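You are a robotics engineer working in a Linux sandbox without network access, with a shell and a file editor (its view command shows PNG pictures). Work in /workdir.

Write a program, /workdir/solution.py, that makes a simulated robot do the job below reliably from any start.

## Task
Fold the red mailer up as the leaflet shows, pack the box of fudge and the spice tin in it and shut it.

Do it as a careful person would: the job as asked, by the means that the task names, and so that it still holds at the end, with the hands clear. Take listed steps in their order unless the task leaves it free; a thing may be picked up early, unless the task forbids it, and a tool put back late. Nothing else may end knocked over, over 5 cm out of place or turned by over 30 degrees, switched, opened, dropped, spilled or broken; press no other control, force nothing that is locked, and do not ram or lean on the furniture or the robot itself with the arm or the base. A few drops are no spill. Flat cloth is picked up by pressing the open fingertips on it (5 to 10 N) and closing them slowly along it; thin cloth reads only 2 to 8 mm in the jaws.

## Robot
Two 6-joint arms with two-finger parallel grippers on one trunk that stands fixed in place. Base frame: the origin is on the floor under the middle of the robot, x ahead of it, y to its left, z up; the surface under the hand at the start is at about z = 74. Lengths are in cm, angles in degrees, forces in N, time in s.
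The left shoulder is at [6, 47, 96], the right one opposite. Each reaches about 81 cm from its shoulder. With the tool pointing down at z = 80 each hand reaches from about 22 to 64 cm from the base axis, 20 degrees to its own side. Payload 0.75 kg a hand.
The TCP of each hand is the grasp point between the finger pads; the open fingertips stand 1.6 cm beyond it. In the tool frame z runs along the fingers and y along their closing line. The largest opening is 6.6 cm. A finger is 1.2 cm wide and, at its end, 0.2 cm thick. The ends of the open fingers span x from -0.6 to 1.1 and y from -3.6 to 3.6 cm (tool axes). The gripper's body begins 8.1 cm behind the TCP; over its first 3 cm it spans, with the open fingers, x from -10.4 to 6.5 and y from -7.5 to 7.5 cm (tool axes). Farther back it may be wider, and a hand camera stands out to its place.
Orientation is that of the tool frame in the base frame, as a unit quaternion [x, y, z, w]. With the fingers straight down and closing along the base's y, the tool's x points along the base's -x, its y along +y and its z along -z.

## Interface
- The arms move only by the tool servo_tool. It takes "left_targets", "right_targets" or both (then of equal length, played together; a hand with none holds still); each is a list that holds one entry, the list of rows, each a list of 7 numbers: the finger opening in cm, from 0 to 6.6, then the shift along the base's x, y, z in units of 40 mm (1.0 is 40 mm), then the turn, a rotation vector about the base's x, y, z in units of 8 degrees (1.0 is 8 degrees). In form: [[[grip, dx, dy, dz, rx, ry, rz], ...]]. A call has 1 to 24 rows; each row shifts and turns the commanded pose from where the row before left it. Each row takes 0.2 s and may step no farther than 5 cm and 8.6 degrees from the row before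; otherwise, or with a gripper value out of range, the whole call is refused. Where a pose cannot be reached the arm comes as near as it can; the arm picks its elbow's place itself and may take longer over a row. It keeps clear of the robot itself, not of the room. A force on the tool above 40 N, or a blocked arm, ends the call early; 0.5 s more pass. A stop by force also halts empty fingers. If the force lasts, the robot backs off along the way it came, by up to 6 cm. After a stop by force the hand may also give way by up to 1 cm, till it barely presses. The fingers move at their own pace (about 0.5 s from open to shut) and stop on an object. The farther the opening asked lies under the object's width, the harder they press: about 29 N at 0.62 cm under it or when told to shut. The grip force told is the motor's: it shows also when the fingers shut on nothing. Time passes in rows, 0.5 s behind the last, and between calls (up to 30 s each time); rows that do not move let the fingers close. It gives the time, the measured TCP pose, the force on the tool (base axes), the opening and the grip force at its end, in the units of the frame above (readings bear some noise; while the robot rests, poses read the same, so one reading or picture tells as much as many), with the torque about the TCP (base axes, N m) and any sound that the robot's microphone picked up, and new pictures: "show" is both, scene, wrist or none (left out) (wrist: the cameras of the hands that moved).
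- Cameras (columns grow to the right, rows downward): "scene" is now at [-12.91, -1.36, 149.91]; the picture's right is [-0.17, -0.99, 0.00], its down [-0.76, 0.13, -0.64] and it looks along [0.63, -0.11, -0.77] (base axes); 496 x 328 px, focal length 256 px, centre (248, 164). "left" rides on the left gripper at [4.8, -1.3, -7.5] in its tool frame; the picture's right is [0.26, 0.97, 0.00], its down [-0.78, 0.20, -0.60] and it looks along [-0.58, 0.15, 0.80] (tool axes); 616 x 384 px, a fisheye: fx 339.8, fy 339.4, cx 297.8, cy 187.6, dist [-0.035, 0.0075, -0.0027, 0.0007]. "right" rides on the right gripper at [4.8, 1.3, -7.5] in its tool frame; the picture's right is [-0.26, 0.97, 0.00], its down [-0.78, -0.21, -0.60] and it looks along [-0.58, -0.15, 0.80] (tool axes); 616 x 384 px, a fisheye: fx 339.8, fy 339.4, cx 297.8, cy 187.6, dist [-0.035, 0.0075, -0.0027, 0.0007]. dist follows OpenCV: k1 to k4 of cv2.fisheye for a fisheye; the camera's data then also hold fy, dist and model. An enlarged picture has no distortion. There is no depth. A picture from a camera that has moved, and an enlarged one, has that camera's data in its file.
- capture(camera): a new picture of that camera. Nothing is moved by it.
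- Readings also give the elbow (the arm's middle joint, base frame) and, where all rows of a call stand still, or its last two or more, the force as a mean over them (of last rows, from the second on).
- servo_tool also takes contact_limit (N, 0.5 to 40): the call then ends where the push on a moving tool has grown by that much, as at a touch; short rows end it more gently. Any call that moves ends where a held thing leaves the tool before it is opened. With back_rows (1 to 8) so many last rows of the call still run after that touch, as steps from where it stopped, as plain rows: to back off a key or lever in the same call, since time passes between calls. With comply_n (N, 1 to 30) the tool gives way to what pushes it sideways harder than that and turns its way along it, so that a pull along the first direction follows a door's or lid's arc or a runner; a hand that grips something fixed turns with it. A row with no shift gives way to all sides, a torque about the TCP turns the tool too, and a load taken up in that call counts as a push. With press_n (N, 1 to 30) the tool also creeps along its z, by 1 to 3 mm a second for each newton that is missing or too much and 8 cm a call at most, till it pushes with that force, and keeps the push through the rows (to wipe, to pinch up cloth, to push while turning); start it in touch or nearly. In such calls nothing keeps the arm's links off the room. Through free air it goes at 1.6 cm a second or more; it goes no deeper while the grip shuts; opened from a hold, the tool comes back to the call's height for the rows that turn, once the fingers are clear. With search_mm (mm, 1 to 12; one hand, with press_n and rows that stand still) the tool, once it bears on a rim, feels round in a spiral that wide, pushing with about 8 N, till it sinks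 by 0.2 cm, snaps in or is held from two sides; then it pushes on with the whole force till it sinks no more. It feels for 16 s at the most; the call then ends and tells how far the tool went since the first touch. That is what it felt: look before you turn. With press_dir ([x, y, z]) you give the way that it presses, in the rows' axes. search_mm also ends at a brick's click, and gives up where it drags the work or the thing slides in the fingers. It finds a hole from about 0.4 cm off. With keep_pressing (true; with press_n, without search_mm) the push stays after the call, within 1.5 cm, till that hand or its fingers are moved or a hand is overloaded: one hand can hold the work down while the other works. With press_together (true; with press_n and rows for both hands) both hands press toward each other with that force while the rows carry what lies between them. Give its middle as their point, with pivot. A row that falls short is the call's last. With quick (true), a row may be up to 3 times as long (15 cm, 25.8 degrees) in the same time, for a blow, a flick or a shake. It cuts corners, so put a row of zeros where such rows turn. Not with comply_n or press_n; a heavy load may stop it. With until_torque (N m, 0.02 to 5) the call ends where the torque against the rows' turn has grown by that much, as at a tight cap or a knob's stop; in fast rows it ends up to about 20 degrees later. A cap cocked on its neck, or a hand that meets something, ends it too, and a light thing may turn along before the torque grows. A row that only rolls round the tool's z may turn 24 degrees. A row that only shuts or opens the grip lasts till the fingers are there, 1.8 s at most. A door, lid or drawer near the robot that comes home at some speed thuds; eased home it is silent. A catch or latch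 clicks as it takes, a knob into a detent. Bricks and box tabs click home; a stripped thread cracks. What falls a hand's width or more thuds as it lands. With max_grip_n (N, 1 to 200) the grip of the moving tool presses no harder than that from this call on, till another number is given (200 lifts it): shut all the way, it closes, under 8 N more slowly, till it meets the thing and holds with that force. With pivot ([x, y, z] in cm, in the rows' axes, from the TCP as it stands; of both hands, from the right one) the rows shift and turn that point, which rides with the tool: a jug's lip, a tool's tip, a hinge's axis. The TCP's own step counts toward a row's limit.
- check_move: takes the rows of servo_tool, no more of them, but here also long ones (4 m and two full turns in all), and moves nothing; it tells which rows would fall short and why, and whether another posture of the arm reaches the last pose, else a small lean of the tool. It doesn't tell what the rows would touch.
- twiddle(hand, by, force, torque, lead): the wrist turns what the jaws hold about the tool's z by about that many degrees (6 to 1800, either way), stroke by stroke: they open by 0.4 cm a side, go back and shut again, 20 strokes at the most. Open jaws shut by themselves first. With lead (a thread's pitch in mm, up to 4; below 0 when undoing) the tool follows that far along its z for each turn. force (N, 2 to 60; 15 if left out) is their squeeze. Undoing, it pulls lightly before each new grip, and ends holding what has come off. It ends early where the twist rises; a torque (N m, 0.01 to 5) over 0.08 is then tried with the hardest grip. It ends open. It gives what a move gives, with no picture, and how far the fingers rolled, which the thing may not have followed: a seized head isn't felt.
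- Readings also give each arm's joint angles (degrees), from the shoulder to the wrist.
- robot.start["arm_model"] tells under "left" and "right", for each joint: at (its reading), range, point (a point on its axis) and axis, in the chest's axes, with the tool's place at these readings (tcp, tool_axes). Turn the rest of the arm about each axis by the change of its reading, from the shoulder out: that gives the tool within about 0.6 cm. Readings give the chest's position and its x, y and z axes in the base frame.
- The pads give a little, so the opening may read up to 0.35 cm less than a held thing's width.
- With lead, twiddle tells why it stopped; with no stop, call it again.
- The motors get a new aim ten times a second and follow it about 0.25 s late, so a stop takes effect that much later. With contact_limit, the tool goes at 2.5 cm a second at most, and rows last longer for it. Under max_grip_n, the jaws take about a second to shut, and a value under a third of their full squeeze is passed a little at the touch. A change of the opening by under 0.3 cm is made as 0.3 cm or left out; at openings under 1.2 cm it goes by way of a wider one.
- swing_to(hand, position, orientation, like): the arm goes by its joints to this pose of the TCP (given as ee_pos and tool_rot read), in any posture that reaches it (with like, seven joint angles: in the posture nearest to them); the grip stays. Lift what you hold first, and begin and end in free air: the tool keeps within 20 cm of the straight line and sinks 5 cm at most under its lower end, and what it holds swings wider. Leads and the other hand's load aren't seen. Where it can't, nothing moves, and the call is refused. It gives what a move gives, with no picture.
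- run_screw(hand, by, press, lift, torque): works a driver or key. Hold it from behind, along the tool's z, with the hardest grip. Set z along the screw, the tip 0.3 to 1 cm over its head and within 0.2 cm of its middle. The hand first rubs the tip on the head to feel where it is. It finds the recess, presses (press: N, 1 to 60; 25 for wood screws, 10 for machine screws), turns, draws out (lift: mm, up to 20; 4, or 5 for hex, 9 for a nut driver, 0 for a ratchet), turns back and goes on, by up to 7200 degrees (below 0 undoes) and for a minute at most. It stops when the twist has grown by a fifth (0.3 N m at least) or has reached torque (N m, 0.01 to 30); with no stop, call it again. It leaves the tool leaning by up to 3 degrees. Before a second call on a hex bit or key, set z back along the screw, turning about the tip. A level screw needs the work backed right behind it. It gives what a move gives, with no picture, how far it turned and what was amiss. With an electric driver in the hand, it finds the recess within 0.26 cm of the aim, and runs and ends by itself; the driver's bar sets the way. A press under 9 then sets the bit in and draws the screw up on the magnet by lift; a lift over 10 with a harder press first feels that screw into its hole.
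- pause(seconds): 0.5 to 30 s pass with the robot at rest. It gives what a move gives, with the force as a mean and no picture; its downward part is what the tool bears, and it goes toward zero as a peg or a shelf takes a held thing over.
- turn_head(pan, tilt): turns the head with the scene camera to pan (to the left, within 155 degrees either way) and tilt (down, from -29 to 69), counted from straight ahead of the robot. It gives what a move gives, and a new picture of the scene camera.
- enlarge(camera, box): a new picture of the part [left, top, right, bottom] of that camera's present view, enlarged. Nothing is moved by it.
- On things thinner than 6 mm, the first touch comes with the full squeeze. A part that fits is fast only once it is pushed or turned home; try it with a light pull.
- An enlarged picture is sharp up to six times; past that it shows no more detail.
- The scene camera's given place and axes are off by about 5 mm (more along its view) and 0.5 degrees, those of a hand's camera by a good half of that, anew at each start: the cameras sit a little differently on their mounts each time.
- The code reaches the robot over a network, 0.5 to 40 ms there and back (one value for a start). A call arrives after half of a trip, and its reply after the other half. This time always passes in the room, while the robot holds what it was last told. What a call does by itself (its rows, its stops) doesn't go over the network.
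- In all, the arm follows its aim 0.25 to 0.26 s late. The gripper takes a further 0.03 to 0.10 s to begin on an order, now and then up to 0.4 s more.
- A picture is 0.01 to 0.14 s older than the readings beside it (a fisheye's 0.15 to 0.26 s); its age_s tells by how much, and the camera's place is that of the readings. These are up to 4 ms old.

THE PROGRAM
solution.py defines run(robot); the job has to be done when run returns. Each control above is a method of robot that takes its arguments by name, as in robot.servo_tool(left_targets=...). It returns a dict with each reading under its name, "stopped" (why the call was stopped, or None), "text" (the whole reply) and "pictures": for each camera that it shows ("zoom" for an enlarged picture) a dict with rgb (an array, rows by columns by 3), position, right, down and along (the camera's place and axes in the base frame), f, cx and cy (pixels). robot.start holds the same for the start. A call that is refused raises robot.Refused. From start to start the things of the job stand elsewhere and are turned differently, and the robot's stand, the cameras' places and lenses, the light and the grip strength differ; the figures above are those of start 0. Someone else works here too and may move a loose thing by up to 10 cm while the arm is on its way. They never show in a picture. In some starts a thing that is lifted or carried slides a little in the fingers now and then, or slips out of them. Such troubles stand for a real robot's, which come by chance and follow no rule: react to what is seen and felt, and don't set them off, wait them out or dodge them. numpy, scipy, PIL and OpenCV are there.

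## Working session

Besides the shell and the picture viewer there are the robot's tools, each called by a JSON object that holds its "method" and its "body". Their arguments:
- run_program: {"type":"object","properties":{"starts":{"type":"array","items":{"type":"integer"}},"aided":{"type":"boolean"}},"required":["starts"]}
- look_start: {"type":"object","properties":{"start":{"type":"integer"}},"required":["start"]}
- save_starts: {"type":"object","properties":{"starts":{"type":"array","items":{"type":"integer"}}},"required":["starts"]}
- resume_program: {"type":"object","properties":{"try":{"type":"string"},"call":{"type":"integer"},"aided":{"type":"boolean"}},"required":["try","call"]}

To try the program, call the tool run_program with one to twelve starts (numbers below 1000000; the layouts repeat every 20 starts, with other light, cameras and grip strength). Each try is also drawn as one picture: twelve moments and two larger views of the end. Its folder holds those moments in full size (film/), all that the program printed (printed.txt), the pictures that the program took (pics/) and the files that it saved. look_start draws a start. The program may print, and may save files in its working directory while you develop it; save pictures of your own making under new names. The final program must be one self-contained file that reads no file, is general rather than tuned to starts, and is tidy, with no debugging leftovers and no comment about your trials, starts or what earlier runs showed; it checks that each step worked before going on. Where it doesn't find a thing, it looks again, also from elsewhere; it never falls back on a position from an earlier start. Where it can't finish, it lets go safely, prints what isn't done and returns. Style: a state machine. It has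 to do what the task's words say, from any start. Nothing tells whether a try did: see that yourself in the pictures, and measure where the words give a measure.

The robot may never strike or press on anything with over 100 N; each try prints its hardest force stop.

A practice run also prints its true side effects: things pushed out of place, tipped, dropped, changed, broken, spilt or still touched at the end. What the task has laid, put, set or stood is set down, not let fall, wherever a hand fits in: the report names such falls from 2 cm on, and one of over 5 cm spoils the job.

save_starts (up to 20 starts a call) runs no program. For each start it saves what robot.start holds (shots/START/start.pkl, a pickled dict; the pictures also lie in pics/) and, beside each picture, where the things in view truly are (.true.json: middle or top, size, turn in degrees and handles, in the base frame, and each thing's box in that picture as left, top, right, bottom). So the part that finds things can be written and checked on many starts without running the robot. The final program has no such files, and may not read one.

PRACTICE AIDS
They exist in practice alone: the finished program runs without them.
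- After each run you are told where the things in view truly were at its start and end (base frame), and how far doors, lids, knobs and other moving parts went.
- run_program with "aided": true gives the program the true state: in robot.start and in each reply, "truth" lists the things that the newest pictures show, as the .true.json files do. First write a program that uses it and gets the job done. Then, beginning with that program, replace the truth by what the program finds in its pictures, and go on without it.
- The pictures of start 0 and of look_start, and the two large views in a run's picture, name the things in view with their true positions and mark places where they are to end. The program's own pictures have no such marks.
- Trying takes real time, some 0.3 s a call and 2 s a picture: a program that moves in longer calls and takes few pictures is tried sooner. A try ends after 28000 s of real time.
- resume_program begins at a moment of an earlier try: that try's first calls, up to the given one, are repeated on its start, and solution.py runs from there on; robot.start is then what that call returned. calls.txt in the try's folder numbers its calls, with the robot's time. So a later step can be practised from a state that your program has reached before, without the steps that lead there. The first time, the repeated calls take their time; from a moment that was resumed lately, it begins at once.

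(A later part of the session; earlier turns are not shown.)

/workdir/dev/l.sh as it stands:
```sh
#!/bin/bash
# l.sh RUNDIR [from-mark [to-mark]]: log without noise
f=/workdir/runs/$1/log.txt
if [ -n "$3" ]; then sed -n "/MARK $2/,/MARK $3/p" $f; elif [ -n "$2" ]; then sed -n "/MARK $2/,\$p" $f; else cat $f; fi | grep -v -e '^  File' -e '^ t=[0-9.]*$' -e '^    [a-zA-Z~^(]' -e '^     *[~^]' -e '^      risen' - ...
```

```bash
cd /workdir; cat dev/aid2.py; cat dev/aid.py | head -60; ls runs/047_start44 runs/047_start44/pics | head -60
```

```text
_report=report
def report(r,tag=''):
    T=truth(r)
    for n in ('box of fudge','spice tin'):
        if n in T:
            M=(*T[n]['centre'],T[n].get('yaw'),T[n].get('tilt'))
            if SEEN.get(n)!=M: tag+=f' || {n[-3:]}={M}'; SEEN[n]=M
    _report(r,tag)
def _note(self,tag):
    o=say(self.rig,tag)
    if tag in globals().get('PICTURES',()) or globals().get('PICTURES')=='all': self.eyes.zoom(self.mailer.at(0,4,3),17)
    report(self.rig.reply,o)
_look=Moves.look
def _look2(self,*hands,**k):
    old=self.mailer
    try: _look(self,*hands,**k)
    finally:
        m=self.mailer; sh,cnt,mis=getattr(self.eyes,'last',([],[],0)); T=truth(self.rig.reply); M=T.get('red mailer')
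        o=f"   look {''.join(h[0] for h in hands)} {m.x:.2f} {m.y:.2f} {m.yaw:.1f} moved {m.x-old.x:.2f} {m.y-old.y:.2f} {m.yaw-old.yaw:.1f} n={cnt} mis={mis:.2f} "+' '.join(f1(s[:3],2) for s in sh[1:])
        if M: o+=f" ERR {m.x-M['centre'][0]:.2f} {m.y-M['centre'][1]:.2f} {wrap(m.yaw-M['yaw']):.1f}"
        o+=' '+', '.join(f"{n} {m.angles[n]:.0f}/{T.get(n,{}).get('now','?')}" for n in k.get('loose') or {})
        report(self.rig.reply,o)
Moves.note=_note; Moves.look=_look2
CALLS=[0]
class _P(pickle.Pickler):
    def persistent_id(self,o):
        if o is FUDGE: return 'FUDGE'
        if o is TIN: return 'TIN'
        if o is ROBOT: return 'ROBOT'
        if isinstance(o,type) and globals().get(o.__name__) is o: return o.__name__
class _U(pickle.Unpickler):
    def persistent_load(self,pid): return globals()[pid]
def mark(J,tag):
    rig=J.rig; rig.call('pause',seconds=0.5); t=rig.reply['t']; m=J.mailer
    print('#### MARK',tag,'t',t,'call',CALLS[0],'wall',round(time.time()-T0),'cpu',round(time.process_time()),m and f1([m.x,m.y,m.yaw]),flush=True); rig.reply=None
    with open(f'/workdir/dev/state/{NUM}_{t:.1f}.pkl','wb') as f: _P(f).dump((J,tag,CALLS[0]))
import time, glob, functools
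T0=time.time()
def _marked(f):
    @functools.wraps(f)
    def g(self):
        if self.room and not globals().pop('RESUMED',0): mark(self,f.__name__)
        return f(self)
    return g
STATES=[n for n,f in vars(Job).items() if callable(f) and f.__doc__ and f.__doc__[0].islower()]
for _n in STATES: setattr(Job,_n,_marked(getattr(Job,_n)))
def run(robot):
    global ROBOT,RESUMED
    ROBOT=robot; t=robot.start['t']
    if t==0: J=Job(Rig(robot))
    else:
        f=min(glob.glob(f'/workdir/dev/state/{NUM}_*.pkl'),key=lambda f: abs(float(f.split('_')[-1][:-4])-t)); print('resuming',f,t)
        J,tag,CALLS[0]=_U(open(f,'rb')).load(); J.rig.reply=robot.start; RESUMED=1
        for a in J.rig.arms.values(): a.read(robot.start)
        if 'on_resume' in globals(): on_resume(J)
        first=J.survey
        def again():
            del J.survey
            return getattr(J,tag)
        J.survey=again
    J.run(); print('END t',J.rig.time,'calls',CALLS[0],'wall',round(time.time()-T0))
_call=Rig.call
def _logged(self,tool,**a):
    r=_call(self,tool,**a); CALLS[0]+=1
    odd=[l for l in r.get('text','').split('\n') if l.strip() and not any(l.startswith(k) for k in ('t:','left_','right_','chest','head','left joints','right joints','picture','stops so far')) and 'it has an f, cx' not in l and l.strip()!='taken']
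    if odd or globals().get('VERBOSE'):
        hs=[h for h in HANDS if h+'_targets' in a]
        print(f"   [{tool} t={r.get('t')} rows={len(a[hs[0]+'_targets'][0]) if hs else 0}]",*[f"{h[0]} tips={self[h].tips} F={self[h].force} g={self[h].width}" for h in hs],*['\n      >> '+l[:400] for l in odd])
    return r
Rig.call=_logged
_survey=Job.survey
@functools.wraps(_survey)
def _survey2(self):
    n=_survey(self); m=self.mailer
    report(self.rig.reply,f'surveyed {f1([m.x,m.y,m.yaw],2)} '+' '.join(f1([*i.p[:2],i.yaw]) for i in self.items.values()))
    print('   places',{k:f1([p.x,p.y,p.yaw],0)+f'{self.plan.ease(k,p):.1f}' for k,p in self.plan.places.items()})
    print('   zero',*[f1(self.rig[h].zero)+f1(self.rig[h].base) for h in HANDS])
    return n
Job.survey=_survey2
_recover=Job.recover
def _recover2(self):
    import traceback,sys
    print('   at',' > '.join(f'{f.name}' for f in traceback.extract_tb(sys.exc_info()[2])[1:] if f.name not in('g','_look2')))
    self.note('trouble')
    if globals().get('STOP'): raise SystemExit
    _recover(self)
Job.recover=_recover2

# ---- development aids
import os, pickle, json
np.set_printoptions(precision=2, suppress=True, linewidth=220)
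NUM=int(os.getcwd().split('start')[-1].split('_')[0]) if 'start' in os.getcwd() else 0
NAMES={'front wall':'front','back wall':'back','lid':'lid','tuck flap':'flap'}
for _w,_s in (('left','L'),('right','R')):
    for _a,_b in (('back ear','back ear'),('front ear','front ear'),('outer wall','outer'),('wall top','top'),('inner wall','inner'),('lid wing','wing')): NAMES[f'{_w} {_a}']=f'{_b} {_s}'
def truth(r): return {NAMES.get(t['name'].replace('red mailer ',''),t['name']):t for t in (r or {}).get('truth',[])}
def true_mailer(r):
    T=truth(r); m=T['red mailer']; return Mailer(*m['centre'][:2],m['yaw'],{n:t['now'] for n,t in T.items() if 'now' in t})
SEEN={}
def f1(v,n=1): return '('+' '.join(f'{x:.{n}f}' for x in np.atleast_1d(v))+')'
def report(r,tag=''):
    T=truth(r); o=tag
    if 'red mailer' in T:
        m=T['red mailer']; M=(*m['centre'],m['yaw'],m['tilt'])
        if SEEN.get('M')!=M: o+=f" || M={M}"; SEEN['M']=M
    for n in sorted(T):
        if 'now' in T[n] and abs(T[n]['now']-SEEN.get(n,0))>0.6: o+=f" | {n} {T[n]['now']}"; SEEN[n]=T[n]['now']
    print(o)
def say(rig,tag='',hands=HANDS):
    o=f"{tag} t={rig.time}"
    for h in hands:
        a=rig[h]; p=a.tips
        if np.linalg.norm(p-SEEN.get(h,0))>0.12 or abs(a.width-SEEN.get(h+'g',0))>0.15:
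            o+=f" | {h[0]} {f1(p-[0,0,TABLE],2)} e{f1(a.pose[0]-a.target[0],2)} F{f1(a.force,0)} g{a.width:.2f}"; SEEN[h]=p; SEEN[h+'g']=a.width
    return o
runs/047_start44:
calls.txt
film
film.png
hang.txt
log.txt
pics
printed.txt
solution.py

runs/047_start44/pics:
000_left.json
000_left.png
000_right.json
000_right.png
000_scene.json
000_scene.png
001_scene.json
001_scene.png
002_left.json
002_left.png
002_right.json
002_right.png
003_left.json
003_left.png
003_right.json
003_right.png
005_left.json
005_left.png
005_right.json
005_right.png
006_left.json
006_left.png
006_right.json
006_right.png
008_left.json
008_left.png
008_right.json
008_right.png
011_zoom.json
011_zoom.png
012_scene.json
012_scene.png
014_zoom.json
014_zoom.png
015_zoom.json
015_zoom.png
016_zoom.json
016_zoom.png
024_right.json
024_right.png
026_right.json
026_right.png
034_zoom.json
034_zoom.png
038_zoom.json
038_zoom.png
039_zoom.json
039_zoom.png
046_right.json
```

```bash
cd /workdir; echo == 46; W=260 dev/l.sh 047_start46 | head -24; echo == 25;  W=260 dev/l.sh 047_start25 pack_goods | head -50
```

```text
== 46
   calibration {'left': np.int64(5), 'right': np.int64(5), 'scene': np.int64(1)}
   search scene box of fudge ('(40.3 -4.6 74.9)', '(108.5)')
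   search scene spice tin ('(52.0 -6.0 75.0)', '(0.0)')
surveyed (23.66 14.13 -87.28) (40.3 -4.6 108.5) (52.0 -6.0 0.0) || dge=(40.4, -4.7, 74.9, 109, 0) || tin=(52.3, -6.3, 74.9, -115, 0) || M=(23.8, 14, 74.1, -87, 0)
   places {'front wall': '(33 6 -40)2.0', 'left front ear': '(30 6 -90)0.5', 'right front ear': '(30 6 -90)0.4', 'back ears': '(29 6 -90)1.0', 'left side': '(34 4 -90)1.8', 'right side': '(35 8 -90)2.0', 'pack left': '(35 8 -90)2.0', 'pack right': '(35 0 -90)2
   zero (0.4 -0.1 -0.1 -0.4 -0.0 -1.6)(-0.2 0.0 -0.0) (-0.4 0.0 -0.3 2.0 1.0 -0.5)(0.2 -0.2 0.2)
#### MARK clear_table t 26.4 call 14 wall 54 cpu 5 (23.7 14.1 -87.3)
   shift box of fudge left 20.0 (40.3 -4.6 74.9) to (38.0 37.0 75.0) (12.6) for left
   seen (40.18 -4.62 74.95) (-71.6) off (-0.05 0.12 -5.49)
   seen (40.20 -4.67 74.95) (-71.4) off (0.05 -0.05 -2.55)
on table t=42.4 | l (40.66 -4.85 0.19) F(-2 5 16) g6.60 | r (31.24 -21.48 19.42) F(-1 -2 -0) g6.60
gripped t=47.1 | l (40.37 -4.44 0.22) F(3 -4 2) g5.06 || dge=(40.6, -4.6, 75, 110, 0)
set down t=62.0 | l (37.98 37.00 1.07) F(-1 1 2) g5.07 || dge=(38.4, 37.1, 75.2, -166, 0) || M=(23.9, 21.3, 74.2, -53, 0)
transferred t=68.4 | l (38.18 36.85 10.28) F(-0 -1 -2) g6.57
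   shift spice tin right 13.0 (52.0 -6.0 75.0) to (40.0 -1.0 75.0) (83.5) for left
   seen (52.30 -6.23 74.95) (60.0) off (0.27 -0.21 -5.68)
   seen (52.31 -6.27 74.95) (60.0) off (0.18 0.01 -2.18)
on table t=86.9 | l (30.96 31.56 20.00) F(2 -1 -0) g6.57 | r (52.37 -6.16 0.39) F(-4 -3 11) g6.60
gripped t=91.1 | r (52.22 -6.37 0.44) F(5 3 0) g5.49 || tin=(52.3, -6.2, 75, -115, 0)
set down t=97.7 | r (39.65 -1.21 0.35) F(1 -4 15) g5.49 || tin=(39.6, -1, 75, -91, 0)
transferred t=103.9 | l (30.98 31.52 20.16) F(0 -0 -2) g6.57 | r (39.68 -1.71 8.91) F(-1 -1 -2) g6.57 || tin=(39.6, -1, 74.9, -91, 0)
   shift spice tin left 13.0 (40.0 -1.0 75.0) to (28.0 43.0 75.0) (-70.3) for left
   seen (39.36 -0.94 74.95) (-36.5) off (-0.48 -0.05 -5.71)
   seen (39.39 -0.97 74.95) (-36.5) off (-0.18 0.17 -2.55)
== 25
#### MARK pack_goods t 826.0 call 510 wall 2067 cpu 15 (35.5 6.0 -79.1)
   seen (35.71 39.51 74.95) (-165.0) off (-0.38 0.54 -6.63)
   seen (35.61 39.55 74.95) (-165.1) off (0.03 -0.01 -2.44)
on table t=837.0 | l (35.31 39.56 0.25) F(2 1 7) g6.61 | r (30.83 -21.74 19.90) F(0 1 -1) g2.39
gripped t=841.4 | l (35.03 39.69 0.33) F(1 -1 -0) g5.09 || dge=(35.9, 39.5, 75, -165, 0)
   in hand (-0.11 0.00 0.95) -> ('(-0.22 -0.01 0.84)', '(0.3 0.5 -0.4)')
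   look l 35.54 5.90 -78.9 moved 0.08 -0.05 0.1 n=[197, 26] (-0.30 0.25 -0.24) ERR -0.26 0.00 0.1 lid -1/0.2, back 89/89.0 || dge=(33.7, 8.7, 82.8, 11, 9)
   in hand (-0.22 -0.01 0.84) -> ('(-0.02 0.05 0.77)', '(0.1 -0.5 0.1)')
set down t=858.3 | l (35.84 9.52 0.65) F(-1 1 9) g5.13 | r (30.81 -21.79 20.10) F(0 2 -1) g2.39 || dge=(35.9, 8.8, 75.5, 11, 7) || M=(36.1, 6, 74.1, -80, 0)
packed t=863.5 | l (34.84 8.37 8.71) F(0 1 -2) g5.93 || dge=(35.9, 8.8, 75.2, 11, 0) || M=(36.2, 5.8, 74.1, -80, 0)
   look  35.78 5.84 -79.4 moved 0.24 -0.07 -0.5 n=[243]  ERR -0.42 0.04 0.6 lid -0/?, back 89/?
   pale (0.80)
carried t=890.9 | l (35.27 8.49 3.98) F(-1 4 -0) g0.84 | r (30.78 -21.80 20.29) F(1 1 0) g2.39 || dge=(37, 2.6, 75.3, 5, 0) || M=(37, -0.4, 74.2, -85, 0) | inner L 97.2 | top L 83.2
   look  36.58 -0.37 -84.8 moved 0.08 -0.37 0.2 n=[242]  ERR -0.42 0.13 0.2  || dge=(37, 2.5, 75.2, 5, 0) || M=(37, -0.5, 74.1, -85, 0) | front 89.4
   seen (53.64 -15.05 74.95) (78.7) off (-0.19 0.00 -5.76)
Trouble at 'pack the fudge and the tin': the spice tin is not where it was.
   at pack_goods > pack > pick > sight_from
trouble t=910.9 | l (30.97 31.78 19.77) F(1 -1 -0) g3.04 | r (53.93 -14.71 3.20) F(1 -0 2) g6.61 || tin=(50.4, -7.6, 74.9, -1, 0)
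   look  36.57 -0.38 -84.8 moved -0.00 -0.00 0.0 n=[247]  ERR -0.43 0.12 0.2 
#### MARK pack_goods t 920.6 call 564 wall 2205 cpu 17 (36.6 -0.4 -84.8)
   search scene spice tin None
   search scene spice tin None
   search left spice tin None
   search right spice tin None
Trouble at 'pack the fudge and the tin': did not find the spice tin.
   at pack_goods > find_goods > search
trouble t=926.1 | l (28.73 30.14 29.23) F(-2 2 -2) g6.54 | r (28.55 -30.30 29.13) F(-2 -1 -1) g6.61 | inner L 96.0
   look  36.57 -0.38 -84.8 moved -0.01 -0.00 -0.0 n=[244]  ERR -0.43 0.12 0.2 
Not done: pack the fudge and the tin, and all that follows.
END t 934.1 calls 576 wall 2220
```

```bash
cd /workdir; echo == 28; W=240 dev/l.sh 047_start28 | sed -n 6,14p;  W=240 dev/l.sh 047_start28 pack_goods | head -40; echo == 42;  W=240 dev/l.sh 047_start42 pack_goods | head -50
```

```text
== 28
   zero (-1.2 -0.2 -0.2 3.8 2.7 2.7)(0.2 0.3 -0.0) (-0.6 0.5 -0.6 1.9 2.6 0.7)(0.1 -0.2 0.1)
#### MARK clear_table t 25.2 call 14 wall 55 cpu 4 (27.6 -2.4 -118.4)
   shift spice tin right 13.0 (42.0 -29.0 75.0) to (40.0 -33.0 75.0) (-7.6) for right
Trouble at 'set the goods aside': the spice tin is not where it was.
   at clear_table > shift > transfer > pick > sight_from
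trouble t=35.3 | l (31.02 31.47 19.24) F(-1 1 0) g6.60 | r (41.87 -29.15 5.82) F(1 1 0) g6.60 || tin=(33.6, -29.2, 74.9, 132, 0)
   look  27.58 -2.42 -118.4 moved 0.02 -0.02 0.0 n=[241]  ERR -0.62 -0.12 0.6 
#### MARK clear_table t 48.3 call 28 wall 87 cpu 5 (27.6 -2.4 -118.4)
   search scene spice tin ('(33.5 -29.5 75.0)', '(0.0)')
#### MARK pack_goods t 792.0 call 476 wall 1943 cpu 15 (42.2 0.2 -88.6)
carried t=808.2 | l (35.53 8.54 3.78) F(2 -3 0) g0.84 | r (31.00 -21.94 19.89) F(1 1 -0) g2.37 || M=(36.9, 0.1, 74.2, -90, 0) | back 89.2 | inner L 98.8
   look  36.13 0.04 -90.0 moved 0.13 0.04 0.0 n=[272]  ERR -0.77 -0.06 0.0  || M=(36.9, 0.1, 74.1, -90, 0)
   seen (24.10 -32.64 74.95) (-135.9) off (-0.24 0.24 -5.32)
   seen (24.04 -32.60 74.95) (-135.8) off (0.08 0.05 -2.48)
on table t=834.0 | l (31.08 31.79 19.79) F(2 -2 -1) g3.06 | r (24.19 -32.54 0.14) F(1 -0 3) g6.60 | inner L 97.7
gripped t=838.5 | r (24.12 -32.48 0.64) F(0 -0 1) g5.10 || dge=(24.5, -32.7, 75, 44, 0)
   in hand (0.46 0.00 0.95) -> ('(0.36 0.01 1.36)', '(-0.4 -0.3 0.0)')
   mismatch (0.15)
   look r 36.13 0.04 -90.0 moved 0.00 0.00 0.0 n=[272]  ERR -0.77 -0.06 0.0 lid -0/0, back 89/89.2 || dge=(35.3, 3.1, 83.3, 180, 10)
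Trouble at 'pack the fudge and the tin': lost sight of the mailer.
   at pack_goods > pack > look > follow_mailer
trouble t=847.8 | r (34.47 3.32 8.76) F(-3 -5 -1) g5.10
set down t=855.0 | l (31.02 31.83 19.90) F(0 0 0) g3.06 | r (34.12 2.83 5.75) F(1 2 2) g5.10 || dge=(35, 2.6, 80.3, -175, 28)
   look  36.12 0.02 -89.8 moved -0.02 -0.02 0.1 n=[268]  ERR -0.78 -0.08 0.2  || dge=(35.2, 2.7, 78.4, -179, 45)
#### MARK pack_goods t 873.5 call 518 wall 2085 cpu 17 (36.1 0.0 -89.8)
   search scene box of fudge None
   search scene box of fudge None
   search left box of fudge None
   search right box of fudge None
Trouble at 'pack the fudge and the tin': did not find the box of fudge.
   at pack_goods > find_goods > search
trouble t=879.3 | l (28.88 30.06 29.16) F(-2 1 -1) g6.54 | r (28.60 -30.23 29.18) F(-3 -2 -2) g6.60
   look  36.11 0.02 -89.8 moved -0.01 0.00 -0.0 n=[265]  ERR -0.79 -0.08 0.2 
Not done: pack the fudge and the tin, and all that follows.
END t 888.1 calls 530 wall 2108
== 42
#### MARK pack_goods t 758.3 call 464 wall 1902 cpu 13 (34.9 3.9 -80.2)
   seen (43.81 39.03 74.95) (138.1) off (-0.19 0.07 -5.27)
   seen (43.78 39.08 74.95) (138.2) off (0.11 0.07 -2.40)
on table t=770.7 | l (44.10 39.27 0.25) F(1 -0 10) g6.57 | r (30.82 -21.84 19.78) F(1 1 -1) g2.39
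gripped t=775.2 | l (43.75 39.34 0.28) F(2 0 -0) g5.12 || dge=(44.1, 39.4, 75, -42, 0)
   in hand (0.21 0.00 0.95) -> ('(0.06 -0.06 0.84)', '(-0.1 0.3 0.0)')
   look l 34.97 3.90 -80.2 moved 0.07 -0.03 0.1 n=[222, 18] (-0.12 0.17 -0.24) ERR -0.33 -0.30 -0.2 lid -1/0.1, back 89/89.3 || dge=(33.2, 7.1, 82.9, -170, 9) | back 89.3
   in hand (0.06 -0.06 0.84) -> ('(-0.14 -0.04 0.81)', '(-0.4 -0.7 0.2)')
set down t=791.5 | l (35.59 7.39 0.84) F(-2 0 8) g5.10 | r (30.83 -21.85 19.98) F(1 1 -0) g2.39 || dge=(35.7, 7.6, 75.6, -170, 8) || M=(35.9, 4.4, 74.1, -81, 0)
packed t=796.5 | l (34.68 6.30 9.12) F(0 0 -2) g5.90 || dge=(35.7, 7.7, 75.2, -170, 0) || M=(35.9, 4.3, 74.1, -81, 0)
   look  35.47 4.04 -81.5 moved 0.50 0.13 -1.4 n=[249]  ERR -0.43 -0.26 -0.5 lid -1/?, back 89/?
   pale (0.80)
   shift spice tin right 33.0 (65.5 -14.0 75.0) to (56.0 -17.0 75.0) (61.0) for right
   seen (65.76 -14.28 74.95) (15.0) off (0.21 -0.35 -5.73)
   seen (65.81 -14.32 74.95) (15.0) off (0.18 -0.27 -2.34)
   seen (65.81 -14.31 74.95) (15.0) off (0.06 0.15 -2.13)
on table t=825.8 | l (30.93 31.77 19.86) F(2 -1 0) g5.90 | r (66.14 -13.94 0.45) F(-1 0 5) g6.60
gripped t=829.9 | r (65.83 -14.18 0.46) F(3 2 -1) g5.47 || tin=(66, -13.8, 75, 100, 0)
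set down t=846.0 | r (55.83 -16.62 0.47) F(-1 -2 7) g5.47 || tin=(56.1, -16.4, 75, 146, 1)
transferred t=852.3 | l (30.95 31.78 19.98) F(1 -0 0) g5.90 | r (55.81 -17.17 9.05) F(-1 -0 -2) g6.58 || tin=(56.1, -16.4, 74.9, 146, 0)
carried t=871.2 | l (33.49 10.33 3.98) F(-2 4 1) g0.86 | r (30.97 -21.80 19.96) F(1 3 -1) g6.58 || dge=(35.6, 5.8, 75.2, -169, 0) || M=(35.9, 2.5, 74.1, -80, 0) | top L 81.5
   look  35.46 2.17 -79.9 moved -0.04 0.17 0.1 n=[257]  ERR -0.44 -0.23 0.1  || M=(35.9, 2.4, 74.1, -80, 0) | inner L 97.8
   seen (55.73 -16.82 74.95) (1.0) off (-0.31 0.39 -5.60)
   seen (55.74 -16.77 74.95) (1.0) off (0.18 -0.17 -2.56)
on table t=901.4 | l (30.87 31.89 19.86) F(2 -0 -1) g2.96 | r (56.21 -16.66 0.38) F(-3 -1 15) g6.60
gripped t=905.2 | r (56.01 -16.85 0.40) F(3 1 1) g5.50 || tin=(56.1, -16.5, 75, 145, 0)
   in hand (0.12 0.00 0.95) -> ('(0.11 0.06 0.91)', '(0.2 -1.6 -0.0)')
   mismatch (0.55)
   look r 35.46 2.17 -79.9 moved 0.00 0.00 0.0 n=[257]  ERR 7.86 -9.33 53.1 lid -1/5.9, back 89/91.2 || dge=(29.9, 13.7, 75.3, 139, 0) || tin=(34.6, -1.2, 83.3, 155, 9) || M=(27.6, 11.5, 74.2, -133, 0) | back 91.2 | lid 5.9 | wing R 1.4
Trouble at 'pack the fudge and the tin': lost sight of the mailer.
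   at pack_goods > pack > look > follow_mailer
trouble t=911.4 | r (34.63 -1.53 8.67) F(-2 -4 0) g5.50
set down t=918.7 | l (30.84 31.94 19.99) F(1 -1 0) g2.96 | r (34.14 -1.90 6.07) F(0 -0 4) g5.50 || dge=(29.8, 13.7, 75.3, 139, 0) || tin=(34.1, -1.6, 80.7, 155, 9) | lid 7.9
   mismatch (0.66)
   look  26.16 8.13 -53.0 moved -9.30 5.95 26.9 n=[47] mis=0.23  ERR -1.74 -3.37 79.0  || dge=(30.1, 13.7, 75.2, 140, 0) || tin=(34.1, -1.8, 74.9, 155, 0) || M=(27.9, 11.5, 74.1, -132, 0) | lid 1.0
#### MARK pack_goods t 937.8 call 562 wall 2197 cpu 17 (26.2 8.1 -53.0)
   search scene spice tin ('(33.9 -1.9 74.9)', '(0.0)')
Trouble at 'pack the fudge and the tin': the box of fudge is out of reach.
   at pack_goods > shift > draw_near
trouble t=941.2 | l (26.79 50.23 21.41) F(3 0 1) g6.56 | r (26.71 -50.15 21.44) F(3 -0 1) g6.60
   mismatch (0.23)
   look  29.33 6.71 -25.1 moved 3.17 -1.42 27.9 n=[20] mis=0.17  ERR 1.43 -4.79 106.9 
Not done: pack the fudge and the tin, and all that follows.
END t 949.6 calls 573 wall 2209
```

```bash
cd /workdir; grep -h -o "tin=([^)]*)" runs/047_start28/log.txt | head -3; grep -h -o "tin=([^)]*)" runs/047_start25/log.txt | tail -3; W=240 dev/l.sh 047_start51 | grep -B8 -A4 "not where it was"; sed -n 1,140p src/c_model.py
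```

```text
tin=(42.5, -28.7, 74.9, 133.0, 0)
tin=(33.6, -29.2, 74.9, 132.0, 0)
tin=(53.9, -15.1, 75.0, -2.0, 1)
tin=(53.9, -15.1, 74.9, -2.0, 0)
tin=(50.4, -7.6, 74.9, -1.0, 0)
sliding t=127.2 | l (51.24 23.26 0.46) F(8 -5 10) g0.00 | r (45.89 -7.18 0.29) F(-7 -5 9) g0.00 || M=(35, 8.2, 74.2, -67, 0)
sliding t=128.7 | l (50.01 23.56 0.44) F(8 -4 11) g0.00 | r (46.12 -7.12 0.28) F(1 5 10) g0.00 || M=(34.5, 7.8, 74.2, -65, 0)
sliding t=129.8
   look  32.55 7.37 -49.5 moved 0.26 1.44 -5.5 n=[19]  ERR -1.85 -0.43 14.5  || M=(34.4, 7.8, 74.2, -64, 0)
pinned t=145.9 | l (37.01 6.87 0.46) F(-5 8 24) g0.00 | r (30.99 -21.56 19.86) F(2 1 -0) g0.00 || M=(34.8, 7.3, 74.1, -64, 0)
   look r 33.12 8.52 -53.9 moved 0.57 1.15 -4.5 n=[10, 8] (0.39 0.33 -0.29) ERR -1.68 1.22 10.1 
slipped t=168.2 | l (37.50 6.96 0.45) F(-2 7 27) g0.00 | r (31.14 2.47 5.25) F(-1 -0 -2) g6.56 || M=(35.5, 7.6, 74.1, -65, 0) | front 11.0
   look r 35.52 7.62 -65.2 moved 2.40 -0.90 -11.3 n=[230, 60] (-0.05 0.14 0.29) ERR 0.02 0.02 -0.2 front 10/11.0
Trouble at 'fold the front wall up': the mailer is not where it was.
   at front_wall > pry > look
trouble t=171.6 | r (27.28 0.06 2.74) F(0 1 0) g6.56
   look  34.63 8.29 -65.7 moved -0.89 0.67 -0.5 n=[285]  ERR 0.03 -0.01 0.3 front 10/? || M=(34.6, 8.3, 74.1, -66, 0)
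#### MARK front_wall t 185.2 call 113 wall 387 cpu 8 (34.6 8.3 -65.7)

# --------------------------------------------------------------------------
# The mailer: panels of the blank in its own axes (u across, v toward the lid)
# --------------------------------------------------------------------------
CARD = 0.28
SIDES = {"L": -1.0, "R": 1.0}


def build_panels():
    """name: (parent, point on the crease, crease axis, outline)."""

    def both(half):
        return half + [(-u, v) for u, v in half[::-1]]

    panels = {
        "base": (None, None, None, both([(8.83, -5.4), (8.83, 5.4)])),
        "front": ("base", (0, -5.4), (-1, 0), both([(0.4, -10.85), (0.85, -11.2), (1.1, -11.9), (8.48, -11.9), (8.48, -5.4)])),
        "back": ("base", (0, 5.4), (1, 0), both([(8.48, 5.4), (8.48, 11.9)])),
        "lid": ("back", (0, 11.9), (1, 0), both([(7.75, 11.9), (7.75, 22.38)])),
        "flap": ("lid", (0, 22.38), (1, 0),
                 both([(7.25, 22.38), (7.25, 26.1), (7.05, 27.0), (6.6, 27.65), (5.95, 28.1), (5.1, 28.28)])),
    }
    ear = [(8.48, 5.75), (13.1, 5.75), (13.45, 6.1), (13.45, 10.1), (11.0, 11.55), (8.48, 11.65)]
    wing = [(7.75, 12.2), (8.6, 12.35), (9.7, 12.85), (11.0, 13.85), (12.2, 15.1), (13.3, 16.55), (13.3, 19.8), (7.75, 21.75)]
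    for side, s in SIDES.items():
        for name, parent, outline in (
            ("back ear", "back", ear),
            ("front ear", "front", [(u, -v) for u, v in ear]),
            ("outer", "base", [(8.83, -5.52), (15.33, -5.52), (15.33, 5.52), (8.83, 5.52)]),
            ("top", "outer " + side, [(15.33, -5.12), (16.02, -5.12), (16.02, 5.12), (15.33, 5.12)]),
            ("inner", "top " + side, [(16.02, -5.12), (22.28, -4.85), (22.28, 4.85), (16.02, 5.12)]),
            ("wing", "lid", wing),
        ):
            panels[f"{name} {side}"] = (parent, (s * outline[0][0], 0), (0, -s), [(s * u, v) for u, v in outline])
    return panels


PANELS = build_panels()


def outline_edges(outline):
    """(start, end, outward normal) of each edge of an outline."""
    outline = np.array(outline, float)
    turn = np.sign(cv2.contourArea(outline.astype("f4"), True))
    return [(a, b, turn * unit([b[1] - a[1], a[0] - b[0]])) for a, b in zip(outline, np.roll(outline, -1, 0))]


def edge_samples(step=0.45):
    """Panel number, place and outward normal of points along all panels' edges, the tabs left out."""
    rows = [(k, *(a + (b - a) * f), 0.0, *normal, 0.0)
            for k, panel in enumerate(PANELS.values()) for a, b, normal in outline_edges(panel[3])
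            for count in [max(1, int(np.linalg.norm(b - a) / step))] for f in (np.arange(count) + 0.5) / count]
    rows = np.array([row for row in rows if not (abs(row[1]) > 22 and 1.5 < abs(row[2]) < 4.2)])
    return rows[:, 0].astype(int), rows[:, 1:4], rows[:, 4:]


def outline_grid(outline, step=0.8):
    """Points spread over a panel and along its edges."""
    outline = np.array(outline, "f4")
    grid = np.stack(np.meshgrid(*[np.linspace(a, b, 2 + int((b - a) / step)) for a, b in zip(outline.min(0), outline.max(0))]), -1)
    inside = [p for p in grid.reshape(-1, 2).tolist() if cv2.pointPolygonTest(outline, p, True) > -0.01]
    return np.pad(np.concatenate([inside, outline]), ((0, 0), (0, 1)))


EDGE_PANEL, EDGE_POINT, EDGE_NORMAL = edge_samples()
PANEL_GRID = {name: outline_grid(panel[3]) for name, panel in PANELS.items()}
PANEL_BOUNDS = [np.array([(*normal, -normal @ a) for a, _, normal in outline_edges(cv2.convexHull(np.array(panel[3], "f4"))[:, 0])])
                for panel in PANELS.values()]


class Mailer:
    """Where the mailer lies and how far each crease is folded."""

    def __init__(self, x, y, yaw, angles=None):
        self.x, self.y, self.yaw = x, y, yaw
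        self.angles = dict.fromkeys(PANELS, 0.0) | (angles or {})

    @property
    def axes(self):
        return rot_z(self.yaw)

    def at(self, u, v, height=0.0):
        return np.array([self.x, self.y, TABLE]) + self.axes @ [u, v, height]

    def changed(self, shift=(0.0, 0.0, 0.0), angles=None):
        return Mailer(self.x + shift[0], self.y + shift[1], self.yaw + shift[2], self.angles | (angles or {}))

    def panel_poses(self):
        """For each panel, (R, t) that take its flat mid-plane points to the base frame."""
        poses = {}
        for name, (parent, point, axis, _) in PANELS.items():
            if parent is None:
                poses[name] = (self.axes, self.at(0, 0, CARD / 2))
            elif self.angles[name] == 0:
                poses[name] = poses[parent]
            else:
                R, t = poses[parent]
                fold, crease = from_rotvec(self.angles[name] * np.array([*axis, 0.0])), np.array([*point, 0.0])
                poses[name] = (R @ fold, t + R @ (crease - fold @ crease))
        return poses

    def corners(self):
        """The corners of each panel."""
        return [np.pad(PANELS[name][3], ((0, 0), (0, 1))) @ R.T + t for name, (R, t) in self.panel_poses().items()]

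    def edges(self, eye, which=slice(None)):
        """Points, tangents and outward normals of the panels' edges, on the faces turned to an eye."""
        R, t = (np.array(part)[EDGE_PANEL[which]] for part in zip(*self.panel_poses().values()))
        points, normals = np.einsum("nij,nj->ni", R, EDGE_POINT[which]) + t, np.einsum("nij,nj->ni", R, EDGE_NORMAL[which])
        face = R[:, :, 2] * np.sign(((eye - points) * R[:, :, 2]).sum(1, keepdims=True))
        return points + face * CARD / 2, np.cross(face, normals), normals

    def ray_hits(self, eye, points):
        """For each panel and ray from an eye through a point: where they meet (1 is at the point), or infinity."""
        hits = []
        for (R, t), bounds in zip(self.panel_poses().values(), PANEL_BOUNDS):
            origin, rays = (eye - t) @ R, (points - eye) @ R
            reach = (np.sign(origin[2]) * CARD / 2 - origin[2]) / (rays[:, 2] + 1e-12)
            inside = ((origin[:2] + reach[:, None] * rays[:, :2]) @ bounds[:, :2].T + bounds[:, 2]).max(1) <= 0
            hits.append(np.where(inside & (reach > 0), reach, np.inf))
        return np.array(hits)

    def silhouette(self, eye):
        """Which edge points have no other panel just beyond them, as seen from an eye."""
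        points, tangents, normals = self.edges(eye)
        across = np.cross(points - eye, tangents)
        across /= np.linalg.norm(across, axis=1, keepdims=True)
        slant = (across * normals).sum(1, keepdims=True)
        free = np.isinf(self.ray_hits(eye, points + 0.4 * np.sign(slant) * across)).all(0)
        return np.flatnonzero(free & (np.abs(slant[:, 0]) > 0.15))

    def clearance(self, poses, panels=None):
        """How near a hand comes, in any of some poses, to the panels that stand up."""
        points = [PANEL_GRID[name] @ R.T + t for name, (R, t) in self.panel_poses().items()
                  if R[2, 2] < 0.95 and (panels is None or name in panels)]
        return min(distance_to_hand(np.concatenate(points), pose) for pose in poses) - CARD / 2 if points else np.inf
```

```bash
cd /workdir; cat dev/off.py; sed -n 100,217p src/a_core.py
```

```text
# offline helper: the sources on a nominal robot
import glob,pickle,itertools,sys,json
exec(''.join(open(f).read() for f in sorted(glob.glob('/workdir/src/[a-y]_*.py'))))
np.set_printoptions(precision=2,suppress=True,linewidth=200)
def f1(v,n=1): return '('+' '.join(f'{x:.{n}f}' for x in np.atleast_1d(v))+')'
class R0: start=pickle.load(open('/workdir/shots/0/start.pkl','rb'))
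rig=Rig(R0); rig0=Rig(R0)
import PIL.Image
def load_pic(path):
    d=json.load(open(path+'.json')); d['rgb']=np.array(PIL.Image.open(path+'.png').convert('RGB')); return d
def hand_cam(path,hand,gains=1.0):
    "camera with the arm's calibration applied; the tool pose is got back from the picture's camera pose"
    pic=smoothed(load_pic(path),gains); ref=in_axes(smoothed(R0.start['pictures'][hand]),*rig0[hand].read_pose)
    A=lambda c: np.column_stack([c[k] for k in ('right','down','along')])
    R=A(pic)@A(ref).T; p=pic['position']-R@ref['position']; q=inverse(hand,p,R); rig[hand].q=q
    return rig[hand].camera(pic,q)
def show_fit(c,item,doubt,out='/tmp/m.png',zoom=1.6):
    global find_edges
    fe=find_edges; last={}
    def spy(cam,*a):
        r=fe(cam,*a); last['r']=r; last['c']=cam; print(len(r[0]),'of',len(a[0]),end='; '); return r
    find_edges=spy; f=fit_item(c,item,doubt); find_edges=fe
    im=cv2.resize(np.clip(last['c']['image'],0,255).astype(np.uint8)[...,::-1].copy(),None,fx=zoom,fy=zoom)
    for it,col in ((item,(255,0,0)),(f,(0,255,255))):
        if it:
            for x in project(c,it.p+it.silhouette(c['position'])[0]@it.R.T): cv2.circle(im,tuple(((x+.5)*zoom).astype(int).tolist()),1,col,-1)
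    for x in last['r'][1]: cv2.circle(im,tuple(((x+.5)*zoom).astype(int).tolist()),2,(0,0,255),-1)
    cv2.imwrite(out,im); print(f and (f.p,f.yaw)); return f
def load_state(n,t=None):
    "the Job as pickled at a mark"
    global rig
    class U(pickle.Unpickler):
        def persistent_load(s,pid): return None if pid=='ROBOT' else globals()[pid]
    fs=sorted(glob.glob(f'/workdir/dev/state/{n}_*.pkl'),key=lambda f: abs(float(f.split('_')[-1][:-4])-(t or 0)))
    J=U(open(fs[0],'rb')).load()[0]; rig=J.rig; return J
def moved(pose, shift, opening=None):
    return pose[0] + shift, pose[1], pose[2] if opening is None else opening


# --------------------------------------------------------------------------
# Arm kinematics
# --------------------------------------------------------------------------
MIRROR = {"left": -1.0, "right": 1.0}
SHOULDER = {"left": np.array([6.0, 47.0, 96.0]), "right": np.array([6.0, -47.0, 96.0])}
UPPER_ARM = np.array([6.0, 0.0, 30.0])
FOREARM = 30.0
WRIST_TO_TCP = 20.0
FLANGE = np.array([[0.0, 0, 1], [0, 1, 0], [-1, 0, 0]])
JOINT_RANGE = np.array([[-170, 170], [-100, 66], [16, 172], [-168, 168], [9, 121], [-168, 168]], float)


def arm_chain(hand, q):
    """TCP, tool axes, joint axes and a point on each joint axis."""
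    s = MIRROR[hand]
    waist = rot_z(s * q[0])
    upper = waist @ rot_y(q[1])
    fore = upper @ rot_y(q[2] - 90)
    rolled = fore @ rot_x(s * q[3])
    bent = rolled @ rot_y(q[4])
    elbow = SHOULDER[hand] + upper @ UPPER_ARM
    wrist = elbow + FOREARM * fore[:, 0]
    axes = np.array([s * UP, waist[:, 1], waist[:, 1], s * fore[:, 0], rolled[:, 1], s * bent[:, 0]])
    points = np.array([SHOULDER[hand], SHOULDER[hand], elbow, wrist, wrist, wrist])
    return wrist + WRIST_TO_TCP * bent[:, 0], bent @ rot_x(s * q[5]) @ FLANGE, axes, points


def forward(hand, q):
    return arm_chain(hand, q)[:2]


def inverse(hand, p, R):
    """Joint angles for a pose (elbow up, wrist bent forward), or None if it is too far."""
    s = MIRROR[hand]
    w = p - WRIST_TO_TCP * R[:, 2] - SHOULDER[hand]
    a, d = np.linalg.norm(UPPER_ARM), np.linalg.norm(w)
    if not 10.0 < d < a + FOREARM - 0.01:
        return None
    waist = np.degrees(np.arctan2(w[1], w[0]))
    rise = np.degrees(np.arcsin(w[2] / d))
    upper = rise + np.degrees(np.arccos((a * a + d * d - FOREARM**2) / (2 * a * d)))
    fore = rise - np.degrees(np.arccos((FOREARM**2 + d * d - a * a) / (2 * FOREARM * d)))
    shoulder = np.degrees(np.arctan2(UPPER_ARM[2], UPPER_ARM[0])) - upper
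    W = (rot_z(waist) @ rot_y(-fore)).T @ R @ FLANGE.T
    wrist = np.degrees([np.arctan2(W[1, 0], -W[2, 0]), np.arccos(np.clip(W[0, 0], -1, 1)), np.arctan2(W[0, 1], W[0, 2])])
    return np.array([s * waist, shoulder, 90 - fore - shoulder, s * wrist[0], wrist[1], s * wrist[2]])


def joint_margin(q):
    """Degrees left to the nearest end of the joints' working ranges."""
    return -99.0 if q is None else float(min((q - JOINT_RANGE[:, 0]).min(), (JOINT_RANGE[:, 1] - q).min()))


# --------------------------------------------------------------------------
# The shape of a hand, for keeping clear
# --------------------------------------------------------------------------
OPEN, SHUT = 6.6, 0.0
TIP = np.array([0.25, 0.0, 1.6])
PLATFORM_EDGE, PLATFORM_TOP = 17.0, 83.3


def hand_boxes(opening):
    """(low corner, high corner) of the boxes that make up a hand, in tool axes."""
    boxes = [((-2.3, -7.5, -10.2), (2.3, 7.5, -7.6)), ((-12.0, -2.4, -13.5), (-2.3, 2.4, -8.6)),
             ((2.3, -2.6, -10.0), (6.5, 2.6, -7.0)), ((-3.0, -3.0, -23.0), (3.0, 3.0, -10.2))]
    for low, high, half, thick in ((0.4, 1.6, 0.8, 0.45), (-1.4, 0.4, 1.3, 1.05), (-3.2, -1.4, 1.9, 1.7), (-7.6, -3.2, 2.6, 2.3)):
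        boxes.append(((0.25 - half, opening / 2, low), (0.25 + half, opening / 2 + thick, high)))
        boxes.append(((0.25 - half, -opening / 2 - thick, low), (0.25 + half, -opening / 2, high)))
    return np.array(boxes)


@lru_cache(maxsize=None)
def hand_points(opening):
    """Points along the edges of a hand's boxes."""
    points = []
    for low, high in hand_boxes(opening):
        grid = np.stack(np.meshgrid(*[np.linspace(a, b, 2 + int((b - a) / 2.2)) for a, b in zip(low, high)]), -1).reshape(-1, 3)
        points.append(grid[((grid == low) | (grid == high)).sum(1) >= 2])
    return np.concatenate(points)


def hand_cloud(pose):
    return pose[0] + hand_points(round(float(pose[2]), 1)) @ pose[1].T


def distance_to_hand(points, pose):
    """Distance of the nearest of some points from a hand at (p, R, opening); below 0 inside it."""
    boxes = hand_boxes(pose[2])
    local = ((points - pose[0]) @ pose[1])[:, None]
    gap = np.maximum(boxes[:, 0] - local, local - boxes[:, 1])
    return float((np.linalg.norm(np.maximum(gap, 0), axis=-1) + np.minimum(gap.max(-1), 0)).min())


def hands_gap(a, b):
    return min(distance_to_hand(hand_cloud(a), b), distance_to_hand(hand_cloud(b), a))


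def platform_gap(pose):
    cloud = hand_cloud(pose)
    return float(np.maximum(cloud[:, 0] - PLATFORM_EDGE, cloud[:, 2] - PLATFORM_TOP).min())


def hand_frame(lean, closing, camera):
    """Tool axes for a hand that leans by the level vector `lean` (degrees), its fisheye on the side `camera`."""
    angle = np.linalg.norm(lean)
    R = tool_frame(-UP * cosd(angle) - np.asarray(lean) / max(angle, 1e-9) * sind(angle), closing)
    return R if R[:, 0] @ camera > 0 else R @ rot_z(180)


def tips_at(point, R, opening=SHUT, finger=None):
    """The pose with the fingertips' middle at a point, or the pad's tip of the finger on the side `finger`."""
    tip = TIP if finger is None else TIP + [0, np.sign(R[:, 1] @ finger) * opening / 2, 0]
    return point - R @ tip, R, opening
```

```bash
cd /workdir; sed -n 545,556p runs/047_start42/calls.txt | cut -c1-300; ls runs/047_start42/film runs/047_start46/film; sed -n 20,32p runs/047_start46/calls.txt | cut -c1-200; cat dev/fake.py | head -80
```

```text
545 911.4 s enlarge
546 911.5 s capture
547 911.5 s capture
548 917.0 s servo_tool
549 918.7 s servo_tool
550 920.1 s servo_tool
551 921.0 s servo_tool
552 922.3 s servo_tool
553 923.3 s servo_tool
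554 924.6 s servo_tool
555 925.5 s servo_tool
556 926.9 s servo_tool
runs/047_start42/film:
00_0s.png
01_28s.png
02_64s.png
03_115s.png
04_164s.png
05_260s.png
06_361s.png
07_502s.png
08_659s.png
09_818s.png
10_911s.png
11_950s.png

runs/047_start46/film:
00_0s.png
01_26s.png
02_54s.png
03_91s.png
04_139s.png
05_171s.png
06_236s.png
07_322s.png
08_456s.png
09_626s.png
10_694s.png
11_801s.png
20 38.7 s servo_tool
21 38.7 s capture
22 40.7 s servo_tool
23 42.4 s servo_tool
24 43.4 s servo_tool
25 47.1 s servo_tool
26 48.6 s servo_tool
27 53.5 s servo_tool
28 58.2 s servo_tool
29 60.3 s servo_tool
30 62.0 s servo_tool
31 63.5 s servo_tool
32 64.4 s servo_tool
# kinematic stand-in for the robot, to catch program, reach and clearance errors offline
exec(open('/workdir/dev/t_room.py').read().split("if __name__")[0])
import traceback
V=len(sys.argv)>2
class Fake:
    def __init__(s,start):
        s.start=start; s.t=0; s.r={k:v for k,v in s.start.items() if k!='pictures'}; s.n=0
        s.pose={h:(np.array(s.r[h+'_ee_pos']),Rotation.from_quat(s.r[h+'_tool_rot']).as_matrix()) for h in HANDS}
        s.reset()
    def reset(s): s.mingap=9; s.minplat=9; s.minroom=9; s.minjoint=99; s.near={}
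    def reply(s):
        for h in HANDS: s.r[h+'_ee_pos']=list(s.pose[h][0]); s.r[h+'_tool_rot']=list(Rotation.from_matrix(s.pose[h][1]).as_quat())
        s.n+=1; return {**s.r,'t':round(s.t,1),'stopped':None,'text':''}
    def servo_tool(s,left_targets=None,right_targets=None,**kw):
        T={'left':left_targets,'right':right_targets}; n=len((left_targets or right_targets)[0]); assert n<=24
        for k in range(n):
            for h in HANDS:
                if T[h]:
                    r=np.array(T[h][0][k]); assert np.linalg.norm(r[1:4])*4<5 and np.linalg.norm(r[4:])*8<8.6 and 0<=r[0]<=6.6,r
                    s.pose[h]=(s.pose[h][0]+4*r[1:4],from_rotvec(8*r[4:])@s.pose[h][1]); s.r[h+'_grip_width']=r[0]
                    if kw.get('press_n') and k==0:
                        p,R=s.pose[h]; z=(p+R@TIP)[2]-TABLE-CARD-0.5*abs(R[2,0])-(r[0]/2+0.1)*abs(R[2,1])
                        if 0<z<1.5: s.pose[h]=(p-z*UP,R)
            P=[(*s.pose[h],s.r[h+'_grip_width']) for h in HANDS]; s.mingap=min(s.mingap,hands_gap(*P)); s.minplat=min(s.minplat,*map(platform_gap,P))
            s.minjoint=min(s.minjoint,*[joint_margin(inverse(h,*s.pose[h])) for h in HANDS])
            if J.room: s.minroom=min(s.minroom,*[J.room.gap(hand_cloud(p)) for p in P])
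            for h,p in zip(HANDS,P):
                for it in J.items.values():
                    if T[h] and not J.in_box(it):
                        d=distance_to_hand(item_points(it),p)
                        if d<0.3: s.near[h[0]+':'+it.goods.name]=round(min(d,s.near.get(h[0]+':'+it.goods.name,9)),1)
                if V and T[h] and J.mailer:
                    for nm,(R,t) in J.mailer.panel_poses().items():
                        if R[2,2]<0.9:
                            d=distance_to_hand(PANEL_GRID[nm]@R.T+t,p)-CARD/2
                            if d<0.4: s.near[h[0]+':'+nm]=round(min(d,s.near.get(h[0]+':'+nm,9)),1)
        s.t+=0.2*n+0.5; return s.reply()
    def pause(s,seconds): s.t+=seconds; return s.reply()
STICTION[:]=0
sag=lambda h,q: np.zeros(6)
_print=print
def print(*a,**k):
    if not str(a[0]).startswith(('   touch','   seen','   lead')): _print(*a,**k)
def fnote(self,tag=''):
    bad=fake.mingap<0.5 or fake.minplat<0.9 or fake.minroom<0.3 or fake.minjoint<2 or fake.near
    if V or bad: print('  ',tag,'t',round(fake.t),'gap',round(fake.mingap,1),'plat',round(fake.minplat,1),'room',round(fake.minroom,1),'joint',round(fake.minjoint),fake.near or '',f1([self.mailer.x,self.mailer.y,self.mailer.yaw]))
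    fake.reset()
    if tag=='dragged': self.rig.clicks+=1
    if tag=='sliding': global SL; SL+=1
    if tag=='drawn': L=sys._getframe(1).f_locals; WORLD[L['item'].goods]=L['end']; print('   drawn',f1(L['item'].p),f1(L['end'].p))
    if tag=='transferred': L=sys._getframe(1).f_locals; WORLD[L['spot'].goods]=L['spot']
Moves.note=fnote
def flift(self,hand,fold,last,force):
    first=max(0,edge_angle(self.mailer,fold))
    self.rig.line(hand,*[finger_at(self.mailer,fold,a,0,min(1.2,fold.length*sind(first)-0.3)*(first>0)+0.3*(first==0)*-1) for a in np.linspace(first,last,4)]); self.note('lifted'); return True
Folding.lift_edge=flift
def flook(self,*a,**k): global LOOKS; LOOKS+=1+len(a)
Moves.look=flook
Moves.check_pinch=lambda *a: None
Packing.sight_from=lambda s,h,i,r: i
Packing.holds=lambda *a: True
Packing.in_hand=lambda s,h,held: held
def fsearch(self,wanted):
    self.rig.travel(ASIDE)
    for g in wanted: self.items[g]=WORLD[g]
Packing.search=fsearch
Eyes.turn_head=lambda s,*a: cam
Eyes.scene=lambda s: cam
Eyes.calibrate=lambda s,b,a: b
_rec=Job.recover
def frec(self):
    tb=sys.exc_info()[2]
    while tb.tb_next: tb=tb.tb_next
    L=tb.tb_frame.f_locals
    if 0:
        print('   route',L['hand'],'need',f1(L['need']),*[f1(p[0])+f1(self.rig[L['hand']].joints(*p[:2]),0) for p in (L['start'],L['goal'])])
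        for p in L['way']: print('     ',f1(p[0]),f1(p[1][:,0]),f1([hands_gap(p,L['other']),platform_gap(p),self.mailer.clearance([p]),self.room.gap(hand_cloud(p))]))
    print('   at',' > '.join(f'{f.name}' for f in traceback.extract_tb(sys.exc_info()[2])[1:])); raise StopIteration
Job.recover=frec
Eyes.hand=lambda s,h: None
```

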